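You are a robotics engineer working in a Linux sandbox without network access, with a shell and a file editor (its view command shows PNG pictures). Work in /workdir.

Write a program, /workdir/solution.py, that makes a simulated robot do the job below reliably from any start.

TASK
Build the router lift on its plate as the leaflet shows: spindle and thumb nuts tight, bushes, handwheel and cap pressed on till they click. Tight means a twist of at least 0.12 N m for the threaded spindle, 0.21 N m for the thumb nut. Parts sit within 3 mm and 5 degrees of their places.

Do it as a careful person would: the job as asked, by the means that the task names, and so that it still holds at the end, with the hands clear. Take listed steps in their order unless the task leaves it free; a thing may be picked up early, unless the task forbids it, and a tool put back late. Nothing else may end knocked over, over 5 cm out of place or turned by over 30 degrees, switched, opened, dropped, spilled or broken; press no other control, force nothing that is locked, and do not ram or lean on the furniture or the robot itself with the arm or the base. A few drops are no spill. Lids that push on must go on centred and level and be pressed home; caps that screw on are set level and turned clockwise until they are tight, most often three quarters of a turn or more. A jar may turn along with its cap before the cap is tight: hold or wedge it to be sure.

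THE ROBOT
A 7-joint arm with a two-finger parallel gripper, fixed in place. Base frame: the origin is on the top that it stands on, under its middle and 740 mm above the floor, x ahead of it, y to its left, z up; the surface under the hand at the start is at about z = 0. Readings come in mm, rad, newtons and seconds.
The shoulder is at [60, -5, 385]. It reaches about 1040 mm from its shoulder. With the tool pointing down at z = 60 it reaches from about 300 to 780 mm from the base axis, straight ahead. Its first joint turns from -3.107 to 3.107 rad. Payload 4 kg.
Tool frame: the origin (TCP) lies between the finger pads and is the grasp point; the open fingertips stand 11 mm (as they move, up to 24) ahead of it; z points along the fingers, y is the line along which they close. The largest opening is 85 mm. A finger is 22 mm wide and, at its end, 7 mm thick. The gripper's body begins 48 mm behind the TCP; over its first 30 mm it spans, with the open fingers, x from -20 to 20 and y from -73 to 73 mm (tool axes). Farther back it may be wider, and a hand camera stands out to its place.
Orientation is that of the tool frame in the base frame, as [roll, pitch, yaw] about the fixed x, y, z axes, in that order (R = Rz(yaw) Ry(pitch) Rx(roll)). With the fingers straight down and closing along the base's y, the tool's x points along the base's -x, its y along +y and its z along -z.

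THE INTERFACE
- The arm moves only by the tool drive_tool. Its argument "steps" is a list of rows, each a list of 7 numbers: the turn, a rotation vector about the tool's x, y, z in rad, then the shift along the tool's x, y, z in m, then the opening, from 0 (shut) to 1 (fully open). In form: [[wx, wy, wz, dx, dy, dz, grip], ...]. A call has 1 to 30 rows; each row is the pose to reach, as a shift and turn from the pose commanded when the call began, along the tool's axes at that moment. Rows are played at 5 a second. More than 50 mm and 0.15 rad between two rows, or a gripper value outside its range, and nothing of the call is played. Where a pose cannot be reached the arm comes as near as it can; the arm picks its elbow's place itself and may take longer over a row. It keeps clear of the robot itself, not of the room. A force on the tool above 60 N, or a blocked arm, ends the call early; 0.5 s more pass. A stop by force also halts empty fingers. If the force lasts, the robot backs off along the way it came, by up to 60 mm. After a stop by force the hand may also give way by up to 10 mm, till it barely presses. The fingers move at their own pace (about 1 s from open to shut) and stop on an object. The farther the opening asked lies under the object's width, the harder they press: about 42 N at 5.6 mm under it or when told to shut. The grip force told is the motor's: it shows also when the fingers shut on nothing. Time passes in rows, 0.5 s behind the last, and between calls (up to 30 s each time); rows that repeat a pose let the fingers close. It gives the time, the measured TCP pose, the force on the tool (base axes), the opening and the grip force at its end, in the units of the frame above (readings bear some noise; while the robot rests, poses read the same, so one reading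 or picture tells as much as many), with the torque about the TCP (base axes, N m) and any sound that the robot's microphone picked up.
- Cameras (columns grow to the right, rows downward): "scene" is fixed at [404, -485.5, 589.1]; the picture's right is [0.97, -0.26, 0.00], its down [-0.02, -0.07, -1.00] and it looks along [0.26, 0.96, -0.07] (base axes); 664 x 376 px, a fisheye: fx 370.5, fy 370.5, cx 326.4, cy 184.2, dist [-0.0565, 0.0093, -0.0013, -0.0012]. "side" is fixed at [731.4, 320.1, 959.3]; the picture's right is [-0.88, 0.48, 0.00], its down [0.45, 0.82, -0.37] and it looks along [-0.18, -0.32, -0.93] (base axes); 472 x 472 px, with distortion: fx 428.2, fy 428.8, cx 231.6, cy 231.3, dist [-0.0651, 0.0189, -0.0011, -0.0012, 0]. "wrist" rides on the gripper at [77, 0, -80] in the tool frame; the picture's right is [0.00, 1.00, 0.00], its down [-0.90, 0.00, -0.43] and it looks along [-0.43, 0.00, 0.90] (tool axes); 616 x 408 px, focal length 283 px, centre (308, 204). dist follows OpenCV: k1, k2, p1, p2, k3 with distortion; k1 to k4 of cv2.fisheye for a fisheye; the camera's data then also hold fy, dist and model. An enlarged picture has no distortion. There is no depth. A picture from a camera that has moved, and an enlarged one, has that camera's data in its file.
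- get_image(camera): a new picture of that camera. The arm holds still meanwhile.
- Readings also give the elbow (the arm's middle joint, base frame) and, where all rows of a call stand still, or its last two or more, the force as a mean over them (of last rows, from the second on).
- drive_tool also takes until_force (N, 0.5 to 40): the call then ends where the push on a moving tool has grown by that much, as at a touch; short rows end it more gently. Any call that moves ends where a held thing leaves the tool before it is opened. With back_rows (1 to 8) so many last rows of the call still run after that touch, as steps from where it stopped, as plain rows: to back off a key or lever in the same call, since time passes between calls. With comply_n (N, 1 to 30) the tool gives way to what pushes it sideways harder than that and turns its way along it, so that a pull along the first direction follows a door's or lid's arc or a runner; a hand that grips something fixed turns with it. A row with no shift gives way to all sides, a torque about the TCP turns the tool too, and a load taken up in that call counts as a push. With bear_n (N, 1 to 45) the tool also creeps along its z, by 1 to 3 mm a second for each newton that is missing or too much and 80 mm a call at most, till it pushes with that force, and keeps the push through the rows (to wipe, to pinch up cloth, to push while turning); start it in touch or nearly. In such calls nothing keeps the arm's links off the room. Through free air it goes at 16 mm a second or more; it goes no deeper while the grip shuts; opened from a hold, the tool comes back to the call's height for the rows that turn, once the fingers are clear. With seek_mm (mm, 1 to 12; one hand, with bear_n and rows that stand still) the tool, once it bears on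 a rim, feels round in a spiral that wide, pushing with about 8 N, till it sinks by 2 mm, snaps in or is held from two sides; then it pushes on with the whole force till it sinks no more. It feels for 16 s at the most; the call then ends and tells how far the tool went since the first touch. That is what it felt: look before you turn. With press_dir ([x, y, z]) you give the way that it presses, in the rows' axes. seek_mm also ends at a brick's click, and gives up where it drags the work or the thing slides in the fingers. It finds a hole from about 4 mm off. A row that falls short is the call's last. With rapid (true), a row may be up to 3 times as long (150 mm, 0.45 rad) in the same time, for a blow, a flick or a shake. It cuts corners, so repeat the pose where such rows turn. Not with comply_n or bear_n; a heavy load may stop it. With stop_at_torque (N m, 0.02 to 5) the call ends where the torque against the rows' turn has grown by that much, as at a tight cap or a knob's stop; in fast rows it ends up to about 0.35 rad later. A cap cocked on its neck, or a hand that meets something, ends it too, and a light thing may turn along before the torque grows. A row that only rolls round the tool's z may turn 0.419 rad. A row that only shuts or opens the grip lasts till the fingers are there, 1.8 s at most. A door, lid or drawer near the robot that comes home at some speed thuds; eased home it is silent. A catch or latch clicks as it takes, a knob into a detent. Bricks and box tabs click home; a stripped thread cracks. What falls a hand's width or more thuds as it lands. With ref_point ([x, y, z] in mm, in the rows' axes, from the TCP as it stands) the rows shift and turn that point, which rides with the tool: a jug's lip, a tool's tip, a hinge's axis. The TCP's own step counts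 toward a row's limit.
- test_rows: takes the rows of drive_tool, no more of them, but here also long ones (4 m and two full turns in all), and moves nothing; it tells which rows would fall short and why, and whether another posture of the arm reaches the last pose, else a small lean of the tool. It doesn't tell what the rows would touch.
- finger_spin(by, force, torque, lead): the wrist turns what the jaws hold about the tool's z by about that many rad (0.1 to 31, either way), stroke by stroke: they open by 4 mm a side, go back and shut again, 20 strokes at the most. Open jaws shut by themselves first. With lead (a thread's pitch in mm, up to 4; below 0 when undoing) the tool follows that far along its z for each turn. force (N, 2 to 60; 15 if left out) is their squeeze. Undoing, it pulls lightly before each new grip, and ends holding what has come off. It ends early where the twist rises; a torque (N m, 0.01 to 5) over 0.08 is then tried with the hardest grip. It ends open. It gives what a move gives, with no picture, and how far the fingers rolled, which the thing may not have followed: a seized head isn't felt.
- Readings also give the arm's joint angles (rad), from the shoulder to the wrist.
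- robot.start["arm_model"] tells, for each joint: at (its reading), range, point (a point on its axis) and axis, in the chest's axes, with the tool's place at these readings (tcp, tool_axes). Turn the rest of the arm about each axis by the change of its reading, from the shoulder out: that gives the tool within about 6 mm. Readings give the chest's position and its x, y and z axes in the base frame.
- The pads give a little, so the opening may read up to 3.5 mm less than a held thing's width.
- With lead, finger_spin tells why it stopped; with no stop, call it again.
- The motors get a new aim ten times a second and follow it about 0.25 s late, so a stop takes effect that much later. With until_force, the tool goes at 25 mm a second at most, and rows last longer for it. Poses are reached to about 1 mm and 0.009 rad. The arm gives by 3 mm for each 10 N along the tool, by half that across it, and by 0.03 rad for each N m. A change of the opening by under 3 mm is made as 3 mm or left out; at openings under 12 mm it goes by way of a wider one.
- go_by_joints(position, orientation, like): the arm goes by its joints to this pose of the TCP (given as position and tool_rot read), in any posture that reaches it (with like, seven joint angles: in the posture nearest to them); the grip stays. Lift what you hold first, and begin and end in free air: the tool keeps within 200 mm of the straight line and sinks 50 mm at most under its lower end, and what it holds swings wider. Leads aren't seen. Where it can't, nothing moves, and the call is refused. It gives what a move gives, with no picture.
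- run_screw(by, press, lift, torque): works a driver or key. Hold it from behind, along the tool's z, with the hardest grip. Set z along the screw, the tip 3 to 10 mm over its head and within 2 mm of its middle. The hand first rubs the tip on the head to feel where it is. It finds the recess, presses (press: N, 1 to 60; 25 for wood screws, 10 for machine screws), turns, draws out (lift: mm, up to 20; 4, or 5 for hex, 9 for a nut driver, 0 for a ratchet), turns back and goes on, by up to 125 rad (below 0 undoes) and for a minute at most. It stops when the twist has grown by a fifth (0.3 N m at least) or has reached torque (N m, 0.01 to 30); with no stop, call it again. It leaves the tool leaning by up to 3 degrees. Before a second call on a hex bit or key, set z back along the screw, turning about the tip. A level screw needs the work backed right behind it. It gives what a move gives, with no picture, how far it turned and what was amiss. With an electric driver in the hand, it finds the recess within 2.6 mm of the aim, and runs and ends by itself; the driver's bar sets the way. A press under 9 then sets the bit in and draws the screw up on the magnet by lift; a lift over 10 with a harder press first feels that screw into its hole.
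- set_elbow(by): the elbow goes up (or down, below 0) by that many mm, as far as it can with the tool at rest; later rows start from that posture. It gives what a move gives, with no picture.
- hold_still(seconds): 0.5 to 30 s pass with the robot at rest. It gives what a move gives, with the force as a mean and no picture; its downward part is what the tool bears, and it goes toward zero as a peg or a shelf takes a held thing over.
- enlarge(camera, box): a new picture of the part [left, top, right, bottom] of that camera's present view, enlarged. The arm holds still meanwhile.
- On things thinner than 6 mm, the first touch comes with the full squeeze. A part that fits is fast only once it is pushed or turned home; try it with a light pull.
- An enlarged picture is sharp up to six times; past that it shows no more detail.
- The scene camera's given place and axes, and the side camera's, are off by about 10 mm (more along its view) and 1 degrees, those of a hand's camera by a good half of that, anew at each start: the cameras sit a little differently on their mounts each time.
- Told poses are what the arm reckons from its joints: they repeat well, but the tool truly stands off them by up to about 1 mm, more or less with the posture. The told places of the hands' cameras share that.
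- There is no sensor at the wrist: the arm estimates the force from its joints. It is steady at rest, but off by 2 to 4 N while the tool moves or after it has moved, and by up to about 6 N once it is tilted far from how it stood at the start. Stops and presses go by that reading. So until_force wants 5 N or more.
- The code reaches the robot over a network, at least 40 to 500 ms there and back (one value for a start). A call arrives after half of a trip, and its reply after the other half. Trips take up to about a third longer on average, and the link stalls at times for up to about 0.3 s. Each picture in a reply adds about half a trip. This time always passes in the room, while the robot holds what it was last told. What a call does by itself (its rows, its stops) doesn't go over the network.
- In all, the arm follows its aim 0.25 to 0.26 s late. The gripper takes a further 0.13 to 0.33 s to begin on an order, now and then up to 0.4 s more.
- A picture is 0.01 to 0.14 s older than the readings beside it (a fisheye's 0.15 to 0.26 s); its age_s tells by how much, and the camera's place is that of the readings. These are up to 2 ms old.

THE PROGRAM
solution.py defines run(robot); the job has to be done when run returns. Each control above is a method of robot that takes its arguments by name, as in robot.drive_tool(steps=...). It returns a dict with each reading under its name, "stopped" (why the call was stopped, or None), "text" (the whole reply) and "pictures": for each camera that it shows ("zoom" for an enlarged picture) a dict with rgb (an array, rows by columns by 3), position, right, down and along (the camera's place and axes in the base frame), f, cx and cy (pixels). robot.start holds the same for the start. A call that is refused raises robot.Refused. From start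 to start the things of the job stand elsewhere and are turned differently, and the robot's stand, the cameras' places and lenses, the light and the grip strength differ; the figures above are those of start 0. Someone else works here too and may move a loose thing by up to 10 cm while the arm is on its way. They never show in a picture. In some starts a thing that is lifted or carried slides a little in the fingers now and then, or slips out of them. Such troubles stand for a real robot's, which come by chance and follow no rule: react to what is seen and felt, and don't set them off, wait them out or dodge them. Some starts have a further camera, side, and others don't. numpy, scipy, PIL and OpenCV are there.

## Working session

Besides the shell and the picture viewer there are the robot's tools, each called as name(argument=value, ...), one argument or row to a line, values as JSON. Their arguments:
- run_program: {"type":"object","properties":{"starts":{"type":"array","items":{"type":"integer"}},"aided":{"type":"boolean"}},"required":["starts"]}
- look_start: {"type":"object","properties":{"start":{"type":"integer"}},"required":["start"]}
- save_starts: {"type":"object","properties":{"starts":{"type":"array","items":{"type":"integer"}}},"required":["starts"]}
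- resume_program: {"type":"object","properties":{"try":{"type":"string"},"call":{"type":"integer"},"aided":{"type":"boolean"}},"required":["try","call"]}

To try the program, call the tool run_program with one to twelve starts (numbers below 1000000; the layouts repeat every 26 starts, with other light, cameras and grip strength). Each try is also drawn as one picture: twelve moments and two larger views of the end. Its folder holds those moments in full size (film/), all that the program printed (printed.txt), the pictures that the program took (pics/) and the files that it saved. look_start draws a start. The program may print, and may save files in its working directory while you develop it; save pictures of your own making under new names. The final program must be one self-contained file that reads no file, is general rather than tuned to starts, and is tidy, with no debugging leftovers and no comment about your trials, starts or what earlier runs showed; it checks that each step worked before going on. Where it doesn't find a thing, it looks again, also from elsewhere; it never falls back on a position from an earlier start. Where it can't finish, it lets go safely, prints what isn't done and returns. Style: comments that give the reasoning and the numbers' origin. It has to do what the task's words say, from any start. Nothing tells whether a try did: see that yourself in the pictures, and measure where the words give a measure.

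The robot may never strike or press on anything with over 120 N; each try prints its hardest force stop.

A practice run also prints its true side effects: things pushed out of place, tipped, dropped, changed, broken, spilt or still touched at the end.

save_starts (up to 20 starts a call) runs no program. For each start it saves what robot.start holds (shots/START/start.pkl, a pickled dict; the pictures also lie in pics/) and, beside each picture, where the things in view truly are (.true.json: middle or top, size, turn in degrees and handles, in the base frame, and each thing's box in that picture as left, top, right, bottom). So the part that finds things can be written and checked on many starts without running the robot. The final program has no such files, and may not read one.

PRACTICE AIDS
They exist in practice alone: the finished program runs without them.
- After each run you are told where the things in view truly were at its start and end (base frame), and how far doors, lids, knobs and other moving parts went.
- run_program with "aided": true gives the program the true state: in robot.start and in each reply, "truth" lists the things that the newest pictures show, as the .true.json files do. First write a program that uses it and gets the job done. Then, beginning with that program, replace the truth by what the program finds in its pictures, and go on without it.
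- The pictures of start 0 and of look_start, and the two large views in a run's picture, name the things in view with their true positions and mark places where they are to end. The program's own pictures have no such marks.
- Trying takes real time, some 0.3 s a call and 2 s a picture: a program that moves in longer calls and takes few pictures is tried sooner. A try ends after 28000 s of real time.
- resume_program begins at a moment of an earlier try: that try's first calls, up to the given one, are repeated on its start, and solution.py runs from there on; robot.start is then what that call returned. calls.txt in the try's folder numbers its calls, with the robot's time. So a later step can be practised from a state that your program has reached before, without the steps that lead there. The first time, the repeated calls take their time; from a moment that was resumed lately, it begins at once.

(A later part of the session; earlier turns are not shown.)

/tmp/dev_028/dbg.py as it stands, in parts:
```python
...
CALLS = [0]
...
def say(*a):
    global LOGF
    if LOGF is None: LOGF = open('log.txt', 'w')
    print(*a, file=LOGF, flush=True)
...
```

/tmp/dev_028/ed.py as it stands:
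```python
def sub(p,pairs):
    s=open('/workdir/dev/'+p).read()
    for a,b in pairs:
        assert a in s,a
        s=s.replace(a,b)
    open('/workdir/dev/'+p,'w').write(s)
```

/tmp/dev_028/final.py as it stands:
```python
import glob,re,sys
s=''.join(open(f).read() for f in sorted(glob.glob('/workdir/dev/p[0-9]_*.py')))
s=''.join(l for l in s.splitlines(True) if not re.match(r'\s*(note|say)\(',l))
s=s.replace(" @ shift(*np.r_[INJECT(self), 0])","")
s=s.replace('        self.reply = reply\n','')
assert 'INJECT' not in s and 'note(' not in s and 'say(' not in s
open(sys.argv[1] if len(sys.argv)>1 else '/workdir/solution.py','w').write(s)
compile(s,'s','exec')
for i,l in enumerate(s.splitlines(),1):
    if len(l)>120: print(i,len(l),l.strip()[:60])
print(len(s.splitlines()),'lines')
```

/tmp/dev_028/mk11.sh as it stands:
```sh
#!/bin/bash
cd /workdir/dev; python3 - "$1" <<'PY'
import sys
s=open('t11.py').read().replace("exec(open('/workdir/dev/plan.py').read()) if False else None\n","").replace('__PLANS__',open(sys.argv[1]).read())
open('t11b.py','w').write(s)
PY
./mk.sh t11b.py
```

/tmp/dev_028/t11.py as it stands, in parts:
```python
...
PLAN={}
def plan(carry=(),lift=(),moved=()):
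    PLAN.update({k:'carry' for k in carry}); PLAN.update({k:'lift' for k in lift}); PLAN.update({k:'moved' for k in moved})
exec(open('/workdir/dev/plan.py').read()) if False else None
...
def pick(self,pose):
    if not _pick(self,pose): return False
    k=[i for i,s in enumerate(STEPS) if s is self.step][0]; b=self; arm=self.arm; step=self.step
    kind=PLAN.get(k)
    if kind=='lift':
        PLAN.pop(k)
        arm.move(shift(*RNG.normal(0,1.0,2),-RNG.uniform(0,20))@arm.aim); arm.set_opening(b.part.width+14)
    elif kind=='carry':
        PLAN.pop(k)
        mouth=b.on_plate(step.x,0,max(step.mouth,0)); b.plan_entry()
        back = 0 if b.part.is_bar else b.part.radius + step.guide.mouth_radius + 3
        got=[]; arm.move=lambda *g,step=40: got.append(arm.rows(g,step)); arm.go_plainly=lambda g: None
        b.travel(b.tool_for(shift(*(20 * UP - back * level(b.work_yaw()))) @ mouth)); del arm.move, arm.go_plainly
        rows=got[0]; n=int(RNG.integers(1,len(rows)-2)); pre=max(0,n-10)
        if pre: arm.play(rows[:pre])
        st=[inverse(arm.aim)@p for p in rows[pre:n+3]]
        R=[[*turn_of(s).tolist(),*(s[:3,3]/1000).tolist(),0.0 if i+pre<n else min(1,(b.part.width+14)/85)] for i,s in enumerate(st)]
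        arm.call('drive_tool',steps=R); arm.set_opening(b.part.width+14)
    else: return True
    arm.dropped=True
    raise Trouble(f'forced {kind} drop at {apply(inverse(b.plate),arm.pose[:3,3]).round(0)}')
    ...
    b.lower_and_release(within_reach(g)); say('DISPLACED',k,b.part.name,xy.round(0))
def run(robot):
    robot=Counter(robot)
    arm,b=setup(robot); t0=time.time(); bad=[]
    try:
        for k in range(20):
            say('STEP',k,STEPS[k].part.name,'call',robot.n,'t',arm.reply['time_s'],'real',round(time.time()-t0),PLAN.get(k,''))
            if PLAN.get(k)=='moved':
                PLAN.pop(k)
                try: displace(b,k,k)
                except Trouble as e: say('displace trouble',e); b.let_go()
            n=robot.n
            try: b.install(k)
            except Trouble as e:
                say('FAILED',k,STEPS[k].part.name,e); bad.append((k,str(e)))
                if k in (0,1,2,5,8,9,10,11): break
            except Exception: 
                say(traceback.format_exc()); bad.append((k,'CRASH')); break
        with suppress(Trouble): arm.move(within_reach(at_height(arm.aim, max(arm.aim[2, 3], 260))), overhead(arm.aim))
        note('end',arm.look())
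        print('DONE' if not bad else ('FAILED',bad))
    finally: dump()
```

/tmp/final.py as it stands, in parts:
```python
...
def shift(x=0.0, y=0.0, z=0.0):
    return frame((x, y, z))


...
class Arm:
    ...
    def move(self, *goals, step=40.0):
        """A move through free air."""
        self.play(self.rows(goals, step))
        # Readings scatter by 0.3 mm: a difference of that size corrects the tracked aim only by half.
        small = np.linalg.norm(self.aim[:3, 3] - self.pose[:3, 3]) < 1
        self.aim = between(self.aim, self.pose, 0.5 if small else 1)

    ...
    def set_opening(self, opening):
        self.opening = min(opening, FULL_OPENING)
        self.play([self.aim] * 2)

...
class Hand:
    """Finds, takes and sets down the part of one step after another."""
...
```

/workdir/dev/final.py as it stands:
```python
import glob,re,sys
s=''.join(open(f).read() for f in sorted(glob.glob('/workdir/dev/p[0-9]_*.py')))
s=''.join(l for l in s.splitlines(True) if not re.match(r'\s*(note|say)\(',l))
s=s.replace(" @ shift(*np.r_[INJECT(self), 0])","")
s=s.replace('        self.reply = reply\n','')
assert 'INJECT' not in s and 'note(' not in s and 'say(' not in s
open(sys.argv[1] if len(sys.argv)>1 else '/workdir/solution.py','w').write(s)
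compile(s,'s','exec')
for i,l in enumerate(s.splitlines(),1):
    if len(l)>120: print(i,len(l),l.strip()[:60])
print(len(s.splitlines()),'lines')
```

```bash
cd /workdir/dev; cat pl4.txt; cat > /tmp/e2.py <<'EOF'
from ed import sub
sub('t11.py',[
("def plan(carry=(),lift=(),moved=()):\n","def plan(carry=(),lift=(),moved=(),shank=0):\n    if shank: PLAN[8]=('shank',shank)\n"),
("    if kind=='lift':\n","""    if isinstance(kind,tuple):
        PLAN.pop(k); hold=b.hold
        arm.move(b.taken_at,step=8); arm.set_opening(26); arm.move(shift(z=kind[1])@arm.aim); arm.set_opening(0)
        arm.move(shift(z=32)@arm.aim,step=8); arm.dropped=False; say('FORCED onto the shank',kind[1],arm.width); return True
    if kind=='lift':
"""),
("            n=robot.n\n","            n=robot.n; LIMIT[0]=n+420\n"),
("def run(robot):\n","""LIMIT=[10**9]
_sur=Hand.survey
def survey(self,x=0.0):
    if CALLS[0]>LIMIT[0]: raise RuntimeError('too long')
    return _sur(self,x)
Hand.survey=survey
def run(robot):
"""),
])
EOF
PYTHONPATH=. python3 /tmp/e2.py
cat > pl5.txt <<'EOF'
{130:dict(shank=20,carry=(13,)),131:dict(shank=33,carry=(16,)),132:dict(shank=48,carry=(19,)),
133:dict(carry=(8,14)),134:dict(carry=(8,12)),135:dict(carry=(8,17)),136:dict(carry=(8,15)),
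138:dict(carry=(8,18)),139:dict(carry=(8,9)),140:dict(carry=(8,10)),141:dict(lift=(8,),carry=(11,)),142:dict(carry=(8,19))}
EOF
./mk11.sh pl5.txt; python3 final.py /tmp/final.py; python3 unused.py
```

```text
{104:dict(carry=(8,13),lift=(6,)),
 105:dict(carry=(1,17),lift=(9,)),
 106:dict(carry=(11,14),lift=(4,)),
 107:dict(carry=(2,15),lift=(18,)),
 108:dict(carry=(9,16),lift=(13,)),
 109:dict(carry=(7,19),lift=(8,)),
 110:dict(carry=(3,12),lift=(11,)),
 112:dict(carry=(0,18),lift=(2,)),
 113:dict(carry=(6,10),lift=(17,)),
 114:dict(carry=(8,16),lift=(5,)),
 115:dict(carry=(4,13),lift=(1,)),
 116:dict(carry=(11,17),lift=(15,))}
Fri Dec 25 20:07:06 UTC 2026
1731 lines
def run
def __init__
def __init__
arg seen_from eye
def __init__
def __init__
def __init__
arg seen_from eye
def __init__
def __init__
```

run_program(
  starts=[130,131,132,133,134,135,136,138,139,140,141,142],
  aided=true,
)

```text
start 130: the program ran to its end; ended at 4591 s after 1476 calls; force stops 0; side effects: none; picture: runs/029_start130/film.png
truly, at the start (base frame, mm): lift carriage middle [657.0, -241.0, 31.0], turned 135.0 degrees; lift bridge middle [576.0, 53.0, 33.0], turned 135.0 degrees; thrust bearing middle [675.0, -102.0, 26.0], turned 135.0 degrees; brass collar middle [718.0, -60.0, 29.0], turned 135.0 degrees; scale ring middle [456.0, 202.0, 24.0], turned 135.0 degrees; guide rod middle [304.0, 57.0, 79.0], turned 135.0 degrees; rubber buffer middle [725.0, -152.0, 24.0], turned 135.0 degrees; pillar tube middle [354.0, 106.0, 74.0], turned 135.0 degrees; pillar washer middle [399.0, 152.0, 33.0], turned 135.0 degrees; guide rod middle [262.0, 99.0, 79.0], turned 135.0 degrees; rubber buffer middle [774.0, -201.0, 24.0], turned 135.0 degrees; pillar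 tube middle [311.0, 149.0, 74.0], turned 135.0 degrees; pillar washer middle [357.0, 195.0, 33.0], turned 135.0 degrees; threaded spindle middle [219.0, 142.0, 92.0], turned 135.0 degrees; handwheel middle [403.0, 255.0, 37.0], turned 135.0 degrees; hub cap middle [350.0, 308.0, 28.0], turned 135.0 degrees
truly, at the end (base frame, mm): lift carriage middle [495.0, -28.0, 69.0], turned 134.0 degrees; lift bridge middle [471.0, -52.0, 142.0], turned 134.0 degrees; thrust bearing middle [470.0, -52.0, 44.0], turned -171.0 degrees; brass collar middle [471.0, -52.0, 146.0], turned -174.0 degrees; scale ring middle [470.0, -52.0, 160.0], turned -180.0 degrees; guide rod middle [512.0, -95.0, 89.0], turned 123.0 degrees; rubber buffer middle [512.0, -95.0, 54.0], turned 148.0 degrees; pillar tube middle [543.0, -127.0, 83.0], turned 113.0 degrees; pillar washer middle [499.0, -10.0, 21.0], turned -70.0 degrees; guide rod middle [429.0, -9.0, 89.0], turned 29.0 degrees; rubber buffer middle [429.0, -10.0, 54.0], turned -105.0 degrees; pillar tube middle [396.0, 22.0, 83.0], turned -155.0 degrees; pillar washer middle [397.0, 22.0, 149.0], turned -165.0 degrees; threaded spindle middle [470.0, -52.0, 112.0], turned 144.0 degrees; handwheel middle [470.0, -52.0, 183.0], turned 144.0 degrees; hub cap middle [470.0, -52.0, 204.0], turned 130.0 degrees
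('FAILED', [(13, 'it is nowhere to be seen')])

start 131: the program ran to its end; ended at 1764 s after 663 calls; force stops 0; side effects: none; picture: runs/029_start131/film.png
truly, at the start (base frame, mm): lift carriage middle [728.0, -170.0, 31.0], turned 135.0 degrees; lift bridge middle [647.0, 124.0, 33.0], turned 135.0 degrees; thrust bearing middle [746.0, -32.0, 26.0], turned 135.0 degrees; brass collar middle [788.0, 11.0, 29.0], turned 135.0 degrees; scale ring middle [527.0, 272.0, 24.0], turned 135.0 degrees; guide rod middle [375.0, 127.0, 79.0], turned 135.0 degrees; rubber buffer middle [796.0, -81.0, 24.0], turned 135.0 degrees; pillar tube middle [424.0, 177.0, 74.0], turned 135.0 degrees; pillar washer middle [470.0, 223.0, 33.0], turned 135.0 degrees; guide rod middle [332.0, 170.0, 79.0], turned 135.0 degrees; rubber buffer middle [845.0, -130.0, 24.0], turned 135.0 degrees; pillar tube middle [382.0, 219.0, 74.0], turned 135.0 degrees; pillar washer middle [428.0, 265.0, 33.0], turned 135.0 degrees; threaded spindle middle [290.0, 212.0, 92.0], turned 135.0 degrees; handwheel middle [474.0, 325.0, 37.0], turned 135.0 degrees; hub cap middle [421.0, 378.0, 28.0], turned 135.0 degrees
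truly, at the end (base frame, mm): lift carriage middle [565.0, 42.0, 69.0], turned 135.0 degrees; lift bridge middle [540.0, 18.0, 142.0], turned 135.0 degrees; thrust bearing middle [540.0, 18.0, 44.0], turned -178.0 degrees; brass collar middle [541.0, 18.0, 146.0], turned 179.0 degrees; scale ring middle [541.0, 18.0, 160.0], turned 179.0 degrees; guide rod middle [583.0, -25.0, 89.0], turned 111.0 degrees; rubber buffer middle [583.0, -25.0, 54.0], turned 135.0 degrees; pillar tube middle [614.0, -57.0, 83.0], turned 112.0 degrees; pillar washer middle [615.0, -56.0, 149.0], turned 113.0 degrees; guide rod middle [498.0, 60.0, 89.0], turned -138.0 degrees; rubber buffer middle [498.0, 60.0, 54.0], turned -126.0 degrees; pillar tube middle [467.0, 91.0, 83.0], turned -168.0 degrees; pillar washer middle [466.0, 92.0, 149.0], turned 174.0 degrees; threaded spindle middle [541.0, 17.0, 112.0], turned 145.0 degrees; handwheel middle [541.0, 17.0, 183.0], turned 143.0 degrees; hub cap middle [541.0, 17.0, 204.0], turned 134.0 degrees
DONE

start 132: the program ran to its end; ended at 1789 s after 686 calls; force stops 0; side effects: none; picture: runs/029_start132/film.png
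truly, at the start (base frame, mm): lift carriage middle [693.0, -134.0, 31.0], turned 135.0 degrees; lift bridge middle [612.0, 159.0, 33.0], turned 135.0 degrees; thrust bearing middle [711.0, 4.0, 26.0], turned 135.0 degrees; brass collar middle [753.0, 46.0, 29.0], turned 135.0 degrees; scale ring middle [491.0, 308.0, 24.0], turned 135.0 degrees; guide rod middle [339.0, 163.0, 79.0], turned 135.0 degrees; rubber buffer middle [760.0, -46.0, 24.0], turned 135.0 degrees; pillar tube middle [389.0, 212.0, 74.0], turned 135.0 degrees; pillar washer middle [435.0, 258.0, 33.0], turned 135.0 degrees; guide rod middle [297.0, 205.0, 79.0], turned 135.0 degrees; rubber buffer middle [810.0, -95.0, 24.0], turned 135.0 degrees; pillar tube middle [346.0, 255.0, 74.0], turned 135.0 degrees; pillar washer middle [392.0, 301.0, 33.0], turned 135.0 degrees; threaded spindle middle [254.0, 248.0, 92.0], turned 135.0 degrees; handwheel middle [438.0, 361.0, 37.0], turned 135.0 degrees; hub cap middle [385.0, 414.0, 28.0], turned 135.0 degrees
truly, at the end (base frame, mm): lift carriage middle [530.0, 78.0, 69.0], turned 135.0 degrees; lift bridge middle [505.0, 54.0, 142.0], turned 135.0 degrees; thrust bearing middle [505.0, 54.0, 44.0], turned 179.0 degrees; brass collar middle [505.0, 54.0, 146.0], turned 177.0 degrees; scale ring middle [506.0, 53.0, 160.0], turned -172.0 degrees; guide rod middle [548.0, 11.0, 89.0], turned 108.0 degrees; rubber buffer middle [548.0, 11.0, 54.0], turned 133.0 degrees; pillar tube middle [579.0, -20.0, 83.0], turned 103.0 degrees; pillar washer middle [580.0, -21.0, 149.0], turned 47.0 degrees; guide rod middle [463.0, 96.0, 89.0], turned -168.0 degrees; rubber buffer middle [463.0, 96.0, 54.0], turned -133.0 degrees; pillar tube middle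 [431.0, 128.0, 83.0], turned -176.0 degrees; pillar washer middle [432.0, 128.0, 149.0], turned -177.0 degrees; threaded spindle middle [505.0, 54.0, 112.0], turned 126.0 degrees; handwheel middle [505.0, 54.0, 183.0], turned 137.0 degrees; hub cap middle [505.0, 54.0, 203.0], turned -164.0 degrees
DONE

start 133: the program ran to its end; ended at 2479 s after 764 calls; force stops 0; side effects: none; picture: runs/029_start133/film.png
truly, at the start (base frame, mm): lift carriage middle [693.0, -276.0, 31.0], turned 135.0 degrees; lift bridge middle [612.0, 18.0, 33.0], turned 135.0 degrees; thrust bearing middle [711.0, -138.0, 26.0], turned 135.0 degrees; brass collar middle [753.0, -95.0, 29.0], turned 135.0 degrees; scale ring middle [491.0, 166.0, 24.0], turned 135.0 degrees; guide rod middle [339.0, 21.0, 79.0], turned 135.0 degrees; rubber buffer middle [760.0, -187.0, 24.0], turned 135.0 degrees; pillar tube middle [389.0, 71.0, 74.0], turned 135.0 degrees; pillar washer middle [435.0, 117.0, 33.0], turned 135.0 degrees; guide rod middle [297.0, 64.0, 79.0], turned 135.0 degrees; rubber buffer middle [810.0, -237.0, 24.0], turned 135.0 degrees; pillar tube middle [346.0, 113.0, 74.0], turned 135.0 degrees; pillar washer middle [392.0, 159.0, 33.0], turned 135.0 degrees; threaded spindle middle [255.0, 106.0, 92.0], turned 135.0 degrees; handwheel middle [438.0, 219.0, 37.0], turned 135.0 degrees; hub cap middle [385.0, 272.0, 28.0], turned 135.0 degrees
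truly, at the end (base frame, mm): lift carriage middle [530.0, -66.0, 69.0], turned 135.0 degrees; lift bridge middle [506.0, -90.0, 142.0], turned 135.0 degrees; thrust bearing middle [505.0, -90.0, 44.0], turned -169.0 degrees; brass collar middle [506.0, -90.0, 146.0], turned -171.0 degrees; scale ring middle [506.0, -90.0, 160.0], turned -172.0 degrees; guide rod middle [548.0, -132.0, 89.0], turned 145.0 degrees; rubber buffer middle [548.0, -132.0, 54.0], turned 149.0 degrees; pillar tube middle [580.0, -164.0, 83.0], turned 122.0 degrees; pillar washer middle [580.0, -164.0, 149.0], turned 113.0 degrees; guide rod middle [463.0, -47.0, 89.0], turned -154.0 degrees; rubber buffer middle [463.0, -47.0, 54.0], turned -110.0 degrees; pillar tube middle [431.0, -16.0, 83.0], turned -157.0 degrees; pillar washer middle [431.0, -16.0, 149.0], turned -157.0 degrees; threaded spindle middle [506.0, -90.0, 112.0], turned 179.0 degrees; handwheel middle [506.0, -90.0, 183.0], turned 149.0 degrees; hub cap middle [506.0, -90.0, 203.0], turned 140.0 degrees
DONE

start 134: the program ran to its end; ended at 2136 s after 736 calls; force stops 0; side effects: none; picture: runs/029_start134/film.png
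truly, at the start (base frame, mm): lift carriage middle [728.0, -170.0, 31.0], turned 135.0 degrees; lift bridge middle [647.0, 124.0, 33.0], turned 135.0 degrees; thrust bearing middle [746.0, -32.0, 26.0], turned 135.0 degrees; brass collar middle [788.0, 11.0, 29.0], turned 135.0 degrees; scale ring middle [527.0, 272.0, 24.0], turned 135.0 degrees; guide rod middle [375.0, 127.0, 79.0], turned 135.0 degrees; rubber buffer middle [796.0, -81.0, 24.0], turned 135.0 degrees; pillar tube middle [424.0, 177.0, 74.0], turned 135.0 degrees; pillar washer middle [470.0, 223.0, 33.0], turned 135.0 degrees; guide rod middle [332.0, 170.0, 79.0], turned 135.0 degrees; rubber buffer middle [845.0, -130.0, 24.0], turned 135.0 degrees; pillar tube middle [382.0, 219.0, 74.0], turned 135.0 degrees; pillar washer middle [428.0, 265.0, 33.0], turned 135.0 degrees; threaded spindle middle [290.0, 212.0, 92.0], turned 135.0 degrees; handwheel middle [474.0, 325.0, 37.0], turned 135.0 degrees; hub cap middle [421.0, 378.0, 28.0], turned 135.0 degrees
truly, at the end (base frame, mm): lift carriage middle [566.0, 42.0, 69.0], turned 135.0 degrees; lift bridge middle [541.0, 19.0, 142.0], turned 135.0 degrees; thrust bearing middle [540.0, 18.0, 44.0], turned -180.0 degrees; brass collar middle [541.0, 18.0, 146.0], turned -174.0 degrees; scale ring middle [541.0, 18.0, 160.0], turned -165.0 degrees; guide rod middle [583.0, -25.0, 89.0], turned 112.0 degrees; rubber buffer middle [584.0, -25.0, 54.0], turned 135.0 degrees; pillar tube middle [615.0, -56.0, 83.0], turned 109.0 degrees; pillar washer middle [615.0, -56.0, 149.0], turned 152.0 degrees; guide rod middle [499.0, 61.0, 89.0], turned -137.0 degrees; rubber buffer middle [498.0, 60.0, 54.0], turned -126.0 degrees; pillar tube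 middle [466.0, 93.0, 83.0], turned -167.0 degrees; pillar washer middle [467.0, 92.0, 149.0], turned -170.0 degrees; threaded spindle middle [541.0, 18.0, 112.0], turned 66.0 degrees; handwheel middle [541.0, 18.0, 183.0], turned 145.0 degrees; hub cap middle [541.0, 18.0, 204.0], turned 134.0 degrees
DONE

start 135: the program ran to its end; ended at 2161 s after 734 calls; force stops 0; side effects: none; picture: runs/029_start135/film.png
truly, at the start (base frame, mm): lift carriage middle [728.0, -240.0, 31.0], turned 135.0 degrees; lift bridge middle [647.0, 53.0, 33.0], turned 135.0 degrees; thrust bearing middle [746.0, -102.0, 26.0], turned 135.0 degrees; brass collar middle [788.0, -60.0, 29.0], turned 135.0 degrees; scale ring middle [527.0, 202.0, 24.0], turned 135.0 degrees; guide rod middle [375.0, 57.0, 79.0], turned 135.0 degrees; rubber buffer middle [796.0, -152.0, 24.0], turned 135.0 degrees; pillar tube middle [424.0, 106.0, 74.0], turned 135.0 degrees; pillar washer middle [470.0, 152.0, 33.0], turned 135.0 degrees; guide rod middle [332.0, 99.0, 79.0], turned 135.0 degrees; rubber buffer middle [845.0, -201.0, 24.0], turned 135.0 degrees; pillar tube middle [382.0, 149.0, 74.0], turned 135.0 degrees; pillar washer middle [428.0, 195.0, 33.0], turned 135.0 degrees; threaded spindle middle [290.0, 142.0, 92.0], turned 135.0 degrees; handwheel middle [474.0, 255.0, 37.0], turned 135.0 degrees; hub cap middle [421.0, 308.0, 28.0], turned 135.0 degrees
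truly, at the end (base frame, mm): lift carriage middle [566.0, -28.0, 69.0], turned 135.0 degrees; lift bridge middle [541.0, -53.0, 142.0], turned 134.0 degrees; thrust bearing middle [540.0, -52.0, 44.0], turned -172.0 degrees; brass collar middle [541.0, -52.0, 146.0], turned -175.0 degrees; scale ring middle [541.0, -52.0, 160.0], turned -175.0 degrees; guide rod middle [583.0, -95.0, 89.0], turned 122.0 degrees; rubber buffer middle [583.0, -95.0, 54.0], turned 146.0 degrees; pillar tube middle [614.0, -127.0, 83.0], turned 117.0 degrees; pillar washer middle [614.0, -127.0, 149.0], turned 114.0 degrees; guide rod middle [499.0, -10.0, 89.0], turned -141.0 degrees; rubber buffer middle [498.0, -10.0, 54.0], turned -117.0 degrees; pillar tube middle [466.0, 21.0, 83.0], turned -158.0 degrees; pillar washer middle [467.0, 21.0, 149.0], turned -158.0 degrees; threaded spindle middle [541.0, -53.0, 112.0], turned 64.0 degrees; handwheel middle [541.0, -53.0, 183.0], turned 149.0 degrees; hub cap middle [541.0, -53.0, 204.0], turned 141.0 degrees
DONE

start 136: the program ran to its end; ended at 2276 s after 826 calls; force stops 0; side effects: none; picture: runs/029_start136/film.png
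truly, at the start (base frame, mm): lift carriage middle [728.0, -170.0, 31.0], turned 135.0 degrees; lift bridge middle [647.0, 124.0, 33.0], turned 135.0 degrees; thrust bearing middle [746.0, -32.0, 26.0], turned 135.0 degrees; brass collar middle [788.0, 11.0, 29.0], turned 135.0 degrees; scale ring middle [527.0, 272.0, 24.0], turned 135.0 degrees; guide rod middle [375.0, 127.0, 79.0], turned 135.0 degrees; rubber buffer middle [796.0, -81.0, 24.0], turned 135.0 degrees; pillar tube middle [424.0, 177.0, 74.0], turned 135.0 degrees; pillar washer middle [470.0, 223.0, 33.0], turned 135.0 degrees; guide rod middle [332.0, 170.0, 79.0], turned 135.0 degrees; rubber buffer middle [845.0, -130.0, 24.0], turned 135.0 degrees; pillar tube middle [382.0, 219.0, 74.0], turned 135.0 degrees; pillar washer middle [428.0, 265.0, 33.0], turned 135.0 degrees; threaded spindle middle [290.0, 212.0, 92.0], turned 135.0 degrees; handwheel middle [474.0, 325.0, 37.0], turned 135.0 degrees; hub cap middle [421.0, 378.0, 28.0], turned 135.0 degrees
truly, at the end (base frame, mm): lift carriage middle [566.0, 41.0, 69.0], turned 135.0 degrees; lift bridge middle [542.0, 17.0, 142.0], turned 135.0 degrees; thrust bearing middle [541.0, 17.0, 44.0], turned -179.0 degrees; brass collar middle [542.0, 17.0, 146.0], turned 179.0 degrees; scale ring middle [542.0, 17.0, 160.0], turned -147.0 degrees; guide rod middle [583.0, -26.0, 89.0], turned 130.0 degrees; rubber buffer middle [584.0, -26.0, 54.0], turned 140.0 degrees; pillar tube middle [615.0, -58.0, 83.0], turned 112.0 degrees; pillar washer middle [616.0, -58.0, 149.0], turned -154.0 degrees; guide rod middle [499.0, 59.0, 89.0], turned -166.0 degrees; rubber buffer middle [499.0, 59.0, 54.0], turned -127.0 degrees; pillar tube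 middle [467.0, 91.0, 83.0], turned -169.0 degrees; pillar washer middle [467.0, 91.0, 149.0], turned 175.0 degrees; threaded spindle middle [542.0, 17.0, 112.0], turned -86.0 degrees; handwheel middle [542.0, 17.0, 183.0], turned 32.0 degrees; hub cap middle [542.0, 17.0, 204.0], turned -73.0 degrees
DONE

start 138: the program ran to its end; ended at 1240 s after 388 calls; force stops 0; side effects: none; picture: runs/029_start138/film.png
truly, at the start (base frame, mm): lift carriage middle [728.0, -240.0, 31.0], turned 135.0 degrees; lift bridge middle [647.0, 53.0, 33.0], turned 135.0 degrees; thrust bearing middle [746.0, -102.0, 26.0], turned 135.0 degrees; brass collar middle [788.0, -60.0, 29.0], turned 135.0 degrees; scale ring middle [527.0, 202.0, 24.0], turned 135.0 degrees; guide rod middle [375.0, 57.0, 79.0], turned 135.0 degrees; rubber buffer middle [796.0, -152.0, 24.0], turned 135.0 degrees; pillar tube middle [424.0, 106.0, 74.0], turned 135.0 degrees; pillar washer middle [470.0, 152.0, 33.0], turned 135.0 degrees; guide rod middle [332.0, 99.0, 79.0], turned 135.0 degrees; rubber buffer middle [845.0, -201.0, 24.0], turned 135.0 degrees; pillar tube middle [382.0, 149.0, 74.0], turned 135.0 degrees; pillar washer middle [428.0, 195.0, 33.0], turned 135.0 degrees; threaded spindle middle [290.0, 142.0, 92.0], turned 135.0 degrees; handwheel middle [474.0, 255.0, 37.0], turned 135.0 degrees; hub cap middle [421.0, 308.0, 28.0], turned 135.0 degrees
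truly, at the end (base frame, mm): lift carriage middle [566.0, -29.0, 69.0], turned 135.0 degrees; lift bridge middle [647.0, 53.0, 33.0], turned 135.0 degrees; thrust bearing middle [541.0, -53.0, 44.0], turned -172.0 degrees; brass collar middle [788.0, -60.0, 29.0], turned 135.0 degrees; scale ring middle [527.0, 202.0, 24.0], turned 135.0 degrees; guide rod middle [584.0, -96.0, 89.0], turned 125.0 degrees; rubber buffer middle [584.0, -95.0, 54.0], turned 146.0 degrees; pillar tube middle [424.0, 106.0, 74.0], turned 135.0 degrees; pillar washer middle [470.0, 152.0, 33.0], turned 135.0 degrees; guide rod middle [500.0, -11.0, 89.0], turned -141.0 degrees; rubber buffer middle [499.0, -11.0, 54.0], turned -117.0 degrees; pillar tube middle [382.0, 149.0, 74.0], turned 135.0 degrees; pillar washer middle [428.0, 195.0, 33.0], turned 135.0 degrees; threaded spindle middle [446.0, 17.0, 61.0], turned 164.0 degrees; handwheel middle [474.0, 255.0, 37.0], turned 135.0 degrees; hub cap middle [421.0, 308.0, 28.0], turned 135.0 degrees
('FAILED', [(8, 'it is nowhere to be seen')])

start 139: the program ran to its end; ended at 2569 s after 888 calls; force stops 0; side effects: none; picture: runs/029_start139/film.png
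truly, at the start (base frame, mm): lift carriage middle [728.0, -170.0, 31.0], turned 135.0 degrees; lift bridge middle [647.0, 124.0, 33.0], turned 135.0 degrees; thrust bearing middle [746.0, -32.0, 26.0], turned 135.0 degrees; brass collar middle [788.0, 11.0, 29.0], turned 135.0 degrees; scale ring middle [527.0, 272.0, 24.0], turned 135.0 degrees; guide rod middle [375.0, 127.0, 79.0], turned 135.0 degrees; rubber buffer middle [795.0, -81.0, 24.0], turned 135.0 degrees; pillar tube middle [424.0, 177.0, 74.0], turned 135.0 degrees; pillar washer middle [470.0, 223.0, 33.0], turned 135.0 degrees; guide rod middle [332.0, 170.0, 79.0], turned 135.0 degrees; rubber buffer middle [845.0, -131.0, 24.0], turned 135.0 degrees; pillar tube middle [382.0, 219.0, 74.0], turned 135.0 degrees; pillar washer middle [428.0, 265.0, 33.0], turned 135.0 degrees; threaded spindle middle [290.0, 212.0, 92.0], turned 135.0 degrees; handwheel middle [474.0, 325.0, 37.0], turned 135.0 degrees; hub cap middle [421.0, 378.0, 28.0], turned 135.0 degrees
truly, at the end (base frame, mm): lift carriage middle [566.0, 42.0, 69.0], turned 134.0 degrees; lift bridge middle [541.0, 18.0, 142.0], turned 135.0 degrees; thrust bearing middle [541.0, 18.0, 44.0], turned -178.0 degrees; brass collar middle [541.0, 18.0, 146.0], turned -113.0 degrees; scale ring middle [541.0, 18.0, 160.0], turned -168.0 degrees; guide rod middle [583.0, -25.0, 89.0], turned 119.0 degrees; rubber buffer middle [583.0, -25.0, 54.0], turned 139.0 degrees; pillar tube middle [615.0, -57.0, 83.0], turned 35.0 degrees; pillar washer middle [615.0, -57.0, 149.0], turned 154.0 degrees; guide rod middle [499.0, 61.0, 89.0], turned -138.0 degrees; rubber buffer middle [498.0, 60.0, 54.0], turned 64.0 degrees; pillar tube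 middle [467.0, 92.0, 83.0], turned -149.0 degrees; pillar washer middle [467.0, 92.0, 149.0], turned -169.0 degrees; threaded spindle middle [541.0, 18.0, 112.0], turned 96.0 degrees; handwheel middle [541.0, 18.0, 183.0], turned 142.0 degrees; hub cap middle [541.0, 18.0, 204.0], turned 134.0 degrees
DONE

start 140: the program ran to its end; ended at 999 s after 334 calls; force stops 0; side effects: none; picture: runs/029_start140/film.png
truly, at the start (base frame, mm): lift carriage middle [728.0, -241.0, 31.0], turned 135.0 degrees; lift bridge middle [647.0, 53.0, 33.0], turned 135.0 degrees; thrust bearing middle [746.0, -103.0, 26.0], turned 135.0 degrees; brass collar middle [788.0, -60.0, 29.0], turned 135.0 degrees; scale ring middle [527.0, 202.0, 24.0], turned 135.0 degrees; guide rod middle [375.0, 57.0, 79.0], turned 135.0 degrees; rubber buffer middle [795.0, -152.0, 24.0], turned 135.0 degrees; pillar tube middle [424.0, 106.0, 74.0], turned 135.0 degrees; pillar washer middle [470.0, 152.0, 33.0], turned 135.0 degrees; guide rod middle [332.0, 99.0, 79.0], turned 135.0 degrees; rubber buffer middle [845.0, -202.0, 24.0], turned 135.0 degrees; pillar tube middle [382.0, 148.0, 74.0], turned 135.0 degrees; pillar washer middle [428.0, 194.0, 33.0], turned 135.0 degrees; threaded spindle middle [290.0, 141.0, 92.0], turned 135.0 degrees; handwheel middle [474.0, 255.0, 37.0], turned 135.0 degrees; hub cap middle [421.0, 308.0, 28.0], turned 135.0 degrees
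truly, at the end (base frame, mm): lift carriage middle [564.0, -29.0, 69.0], turned 135.0 degrees; lift bridge middle [647.0, 53.0, 33.0], turned 135.0 degrees; thrust bearing middle [540.0, -53.0, 44.0], turned -172.0 degrees; brass collar middle [788.0, -60.0, 29.0], turned 135.0 degrees; scale ring middle [527.0, 202.0, 24.0], turned 135.0 degrees; guide rod middle [582.0, -96.0, 89.0], turned 149.0 degrees; rubber buffer middle [582.0, -96.0, 54.0], turned 149.0 degrees; pillar tube middle [424.0, 106.0, 74.0], turned 135.0 degrees; pillar washer middle [470.0, 152.0, 33.0], turned 135.0 degrees; guide rod middle [497.0, -11.0, 89.0], turned -142.0 degrees; rubber buffer middle [498.0, -10.0, 54.0], turned -158.0 degrees; pillar tube middle [382.0, 148.0, 74.0], turned 135.0 degrees; pillar washer middle [428.0, 194.0, 33.0], turned 135.0 degrees; threaded spindle middle [527.0, -67.0, 152.0], turned 157.0 degrees; handwheel middle [474.0, 255.0, 37.0], turned 135.0 degrees; hub cap middle [421.0, 308.0, 28.0], turned 135.0 degrees
('FAILED', [(8, 'it is nowhere to be seen')])

start 141: the program ran to its end; ended at 1557 s after 577 calls; force stops 0; side effects: none; picture: runs/029_start141/film.png
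truly, at the start (base frame, mm): lift carriage middle [728.0, -170.0, 31.0], turned 135.0 degrees; lift bridge middle [647.0, 124.0, 33.0], turned 135.0 degrees; thrust bearing middle [746.0, -32.0, 26.0], turned 135.0 degrees; brass collar middle [788.0, 11.0, 29.0], turned 135.0 degrees; scale ring middle [527.0, 272.0, 24.0], turned 135.0 degrees; guide rod middle [375.0, 127.0, 79.0], turned 135.0 degrees; rubber buffer middle [796.0, -81.0, 24.0], turned 135.0 degrees; pillar tube middle [424.0, 177.0, 74.0], turned 135.0 degrees; pillar washer middle [470.0, 223.0, 33.0], turned 135.0 degrees; guide rod middle [332.0, 170.0, 79.0], turned 135.0 degrees; rubber buffer middle [845.0, -130.0, 24.0], turned 135.0 degrees; pillar tube middle [382.0, 219.0, 74.0], turned 135.0 degrees; pillar washer middle [428.0, 265.0, 33.0], turned 135.0 degrees; threaded spindle middle [290.0, 212.0, 92.0], turned 135.0 degrees; handwheel middle [474.0, 325.0, 37.0], turned 135.0 degrees; hub cap middle [421.0, 378.0, 28.0], turned 135.0 degrees
truly, at the end (base frame, mm): lift carriage middle [566.0, 42.0, 69.0], turned 135.0 degrees; lift bridge middle [541.0, 18.0, 142.0], turned 135.0 degrees; thrust bearing middle [541.0, 18.0, 44.0], turned -178.0 degrees; brass collar middle [541.0, 18.0, 146.0], turned 179.0 degrees; scale ring middle [541.0, 18.0, 160.0], turned 179.0 degrees; guide rod middle [583.0, -25.0, 89.0], turned 110.0 degrees; rubber buffer middle [584.0, -24.0, 54.0], turned 147.0 degrees; pillar tube middle [615.0, -57.0, 83.0], turned 113.0 degrees; pillar washer middle [615.0, -56.0, 149.0], turned 113.0 degrees; guide rod middle [499.0, 60.0, 89.0], turned 180.0 degrees; rubber buffer middle [498.0, 60.0, 54.0], turned -126.0 degrees; pillar tube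 middle [466.0, 91.0, 83.0], turned -169.0 degrees; pillar washer middle [467.0, 91.0, 149.0], turned -170.0 degrees; threaded spindle middle [541.0, 18.0, 112.0], turned 147.0 degrees; handwheel middle [541.0, 18.0, 183.0], turned 143.0 degrees; hub cap middle [541.0, 18.0, 204.0], turned 134.0 degrees
DONE

start 142: the program ran to its end; ended at 1778 s after 644 calls; force stops 0; side effects: none; picture: runs/029_start142/film.png
truly, at the start (base frame, mm): lift carriage middle [728.0, -240.0, 31.0], turned 135.0 degrees; lift bridge middle [647.0, 53.0, 33.0], turned 135.0 degrees; thrust bearing middle [746.0, -102.0, 26.0], turned 135.0 degrees; brass collar middle [788.0, -60.0, 29.0], turned 135.0 degrees; scale ring middle [527.0, 202.0, 24.0], turned 135.0 degrees; guide rod middle [375.0, 57.0, 79.0], turned 135.0 degrees; rubber buffer middle [796.0, -152.0, 24.0], turned 135.0 degrees; pillar tube middle [424.0, 106.0, 74.0], turned 135.0 degrees; pillar washer middle [470.0, 152.0, 33.0], turned 135.0 degrees; guide rod middle [332.0, 99.0, 79.0], turned 135.0 degrees; rubber buffer middle [845.0, -201.0, 24.0], turned 135.0 degrees; pillar tube middle [382.0, 149.0, 74.0], turned 135.0 degrees; pillar washer middle [428.0, 195.0, 33.0], turned 135.0 degrees; threaded spindle middle [290.0, 142.0, 92.0], turned 135.0 degrees; handwheel middle [474.0, 255.0, 37.0], turned 135.0 degrees; hub cap middle [421.0, 308.0, 28.0], turned 135.0 degrees
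truly, at the end (base frame, mm): lift carriage middle [566.0, -29.0, 69.0], turned 135.0 degrees; lift bridge middle [541.0, -52.0, 142.0], turned 135.0 degrees; thrust bearing middle [541.0, -53.0, 44.0], turned -178.0 degrees; brass collar middle [541.0, -53.0, 146.0], turned -176.0 degrees; scale ring middle [541.0, -53.0, 160.0], turned -175.0 degrees; guide rod middle [583.0, -96.0, 89.0], turned 125.0 degrees; rubber buffer middle [584.0, -96.0, 54.0], turned 135.0 degrees; pillar tube middle [615.0, -128.0, 83.0], turned 117.0 degrees; pillar washer middle [615.0, -127.0, 149.0], turned 113.0 degrees; guide rod middle [499.0, -10.0, 89.0], turned -139.0 degrees; rubber buffer middle [498.0, -11.0, 54.0], turned -118.0 degrees; pillar tube middle [466.0, 21.0, 83.0], turned -157.0 degrees; pillar washer middle [467.0, 21.0, 149.0], turned -158.0 degrees; handwheel middle [541.0, -53.0, 183.0], turned 149.0 degrees; hub cap middle [541.0, -53.0, 204.0], turned 144.0 degrees; bronze bush middle [583.0, -96.0, 74.0], turned 143.0 degrees
DONE
```

```bash
cd /workdir/dev; for s in 130 131 132 133 134 135 136 138 139 140 141 142; do echo "== $s"; grep -E "TROUBLE|FORCED|felt|FAILED|Error|heard: (thud|pop)" ../runs/029_start$s/log.txt | cut -c1-110 | uniq -c | head -24; done
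```

```text
== 130
      1 TROUBLE the arm stopped: stopped in row 6: the held thing left the tool; the commanded pose is now the measure
      1    <99 drive_tool> heard: thud [0.108, 0.246, 0.005, 1.957, 0.171, 0.988, 1.22] [406.1, -7.2, 301.1]
      1 TROUBLE the arm stopped: stopped in row 17: the held thing left the tool; the commanded pose is now the measur
      1 TROUBLE the hand can't get at it
      1 TROUBLE the fingers haven't got it by its band
      9 TROUBLE the hand can't get at it
      1 FORCED onto the shank 20 8.0
      1 [250] c584 felt 19.461 8.0 [-1.   2.   0.9]
      1    <727 drive_tool> heard: thud [-0.016, 0.497, 0.103, 1.854, -0.075, 0.799, 0.384] [482.0, -34.8, 224.3]
      1 TROUBLE forced carry drop at [  4. -21. 205.]
      1 TROUBLE it is no longer where it was seen
      2 TROUBLE the fingers haven't got it by its band
      1 FAILED 13 pillar washer it is nowhere to be seen
     11 TROUBLE it doesn't sit in its place
== 131
      1 FORCED onto the shank 33 8.1
      1 [107] c245 felt 30.798 8.1 [-1.3 -0.4  1.4]
      1    <451 drive_tool> heard: thud [0.307, 0.522, -0.145, 1.808, 0.094, 0.82, -0.005] [458.2, 175.6, 226.0]
      1 TROUBLE forced carry drop at [170. -52. 208.]
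== 132
      1 TROUBLE the arm stopped: stopped in row 5: the held thing left the tool; the commanded pose is now the measure
      1 FORCED onto the shank 48 7.9
      1 [112] c258 felt 33.83 7.6 [ 0.8 -0.2  1.7]
      1    <553 drive_tool> heard: thud [-0.047, 0.459, -0.25, 1.805, 0.133, 0.895, 0.532] [480.0, 58.5, 257.7]
      1 TROUBLE forced carry drop at [ 22.  13. 239.]
== 133
      1 TROUBLE forced carry drop at [ -0.  18. 183.]
      1 [132] c317 felt 0.328 11.2 [ 1.4 -1.5  4.6]
      1 TROUBLE it doesn't show in the fingers
      1 [173] c439 felt 0.065 11.2 [ 2.8 -0.4  3.4]
      1    <598 drive_tool> heard: thud [0.239, 0.379, 0.026, 2.072, -0.016, 0.693, 0.565] [407.4, 78.5, 224.1]
      1 TROUBLE forced carry drop at [188. -50. 205.]
== 134
      1    <239 drive_tool> heard: thud [-0.052, 0.476, -0.089, 1.59, 0.049, 1.08, 0.742] [527.2, 4.3, 300.7]
      1 TROUBLE forced carry drop at [ -0.  20. 283.]
      1 [148] c355 felt 0.398 11.2 [0.6 0.5 1.9]
      1 TROUBLE it is no longer in the fingers
      1 [166] c408 felt 0.546 11.2 [ 0.5 -2.1  0.1]
      1    <526 drive_tool> heard: thud [0.087, 0.724, 0.164, 1.361, -0.155, 1.023, 0.578] [627.8, 6.6, 237.8]
      1 TROUBLE forced carry drop at [-70. -53. 219.]
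== 135
      1 TROUBLE forced carry drop at [  0.  19. 197.]
      1 [162] c387 felt -0.805 11.2 [-1.7  0.2 -0.6]
      1    <629 drive_tool> heard: thud [-0.171, 0.454, -0.342, 1.965, 0.218, 0.757, 1.119] [444.6, 32.1, 227.3]
      1 TROUBLE forced carry drop at [129.   9. 208.]
== 136
      1    <244 drive_tool> heard: thud [0.049, 0.328, -0.176, 1.827, 0.063, 0.988, 0.522] [448.6, 74.5, 302.2]
      1 TROUBLE forced carry drop at [105.  26. 283.]
      1 [136] c318 felt -0.028 11.1 [ 1.6  1.2 -2.4]
      1 TROUBLE the arm stopped: stopped in row 5: the held thing left the tool; the commanded pose is now the measure
      1    <524 drive_tool> heard: thud [-0.056, 0.557, -0.07, 1.717, 0.049, 0.871, 0.747] [520.7, -3.4, 230.5]
      1 TROUBLE forced carry drop at [  0.  29. 212.]
      1 TROUBLE the arm stopped: stopped in row 4: the held thing left the tool; the commanded pose is now the measure
      1 TROUBLE it is no longer where it was seen
      1    <709 drive_tool> heard: thud [0.227, 0.496, -0.037, 1.719, 0.019, 0.927, 0.461] [496.6, 114.9, 256.9]
      1 TROUBLE the arm stopped: stopped in row 14: the held thing left the tool; the commanded pose is now the measur
== 138
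      1    <236 drive_tool> heard: thud [0.176, 0.26, 0.155, 1.922, -0.047, 0.962, 0.688] [427.0, 19.5, 301.9]
      1 TROUBLE forced carry drop at [131.  29. 283.]
      1 FAILED 8 threaded spindle it is nowhere to be seen
== 139
      1    <132 drive_tool> heard: thud [-0.271, 0.707, -0.127, 1.58, -0.283, 0.775, 1.417] [605.9, -17.8, 205.4]
      1 TROUBLE the arm stopped: stopped in row 17: the held thing left the tool; the commanded pose is now the measur
      1 TROUBLE the fingers met something
      1    <281 drive_tool> heard: thud [0.206, 0.229, -0.272, 1.979, 0.077, 0.948, 0.241] [370.2, 143.9, 300.9]
      1 TROUBLE forced carry drop at [210.  32. 283.]
      1 [160] c394 felt -0.751 11.2 [-1.2 -2.2  2.4]
      1 TROUBLE forced carry drop at [-45.   4. 290.]
      1    <497 drive_tool> heard: thud [1.169, 0.918, 0.883, 1.353, 0.248, 0.908, -1.517] [651.1, 210.9, 320.5]
      1 TROUBLE the arm stopped: stopped in row 9: the held thing left the tool; the commanded pose is now the measure
      1 TROUBLE the arm stopped: stopped in row 5: the held thing left the tool; the commanded pose is now the measure
      1    <681 go_by_joints> heard: thud [0.344, 0.852, 0.229, 0.471, -0.176, 1.833, -0.489] [653.6, 179.5, 430.8]
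      1 TROUBLE the arm stopped: the held thing left the tool; the commanded pose is now the measured one
== 140
      1    <131 drive_tool> heard: thud [-0.168, 1.04, 0.286, 0.876, -0.41, 0.923, 0.429] [802.5, -181.6, 206.7]
      1 TROUBLE the arm stopped: stopped in row 7: the held thing left the tool; the commanded pose is now the measure
      1 TROUBLE forced carry drop at [ -1.  20. 213.]
      1 FAILED 8 threaded spindle it is nowhere to be seen
== 141
      1 TROUBLE forced lift drop at [315.  41. 117.]
      1    <340 drive_tool> heard: thud [0.363, 0.628, 0.511, 1.672, -0.368, 0.937, -0.496] [539.9, 18.5, 226.6]
      1 TROUBLE forced carry drop at [  1.  -0. 207.]
== 142
      1    <236 drive_tool> heard: thud [0.311, 0.122, 0.031, 2.108, -0.019, 0.906, 0.347] [348.4, 88.0, 300.5]
      1 TROUBLE forced carry drop at [236.  37. 282.]
      1 [132] c315 felt -0.2 11.2 [-2.   0.2  1.9]
      1    <614 drive_tool> heard: thud [0.524, 0.646, -0.279, 1.705, 0.225, 0.819, -0.19] [419.0, 307.9, 199.5]
      1 TROUBLE forced carry drop at [ 340. -169.  181.]
```

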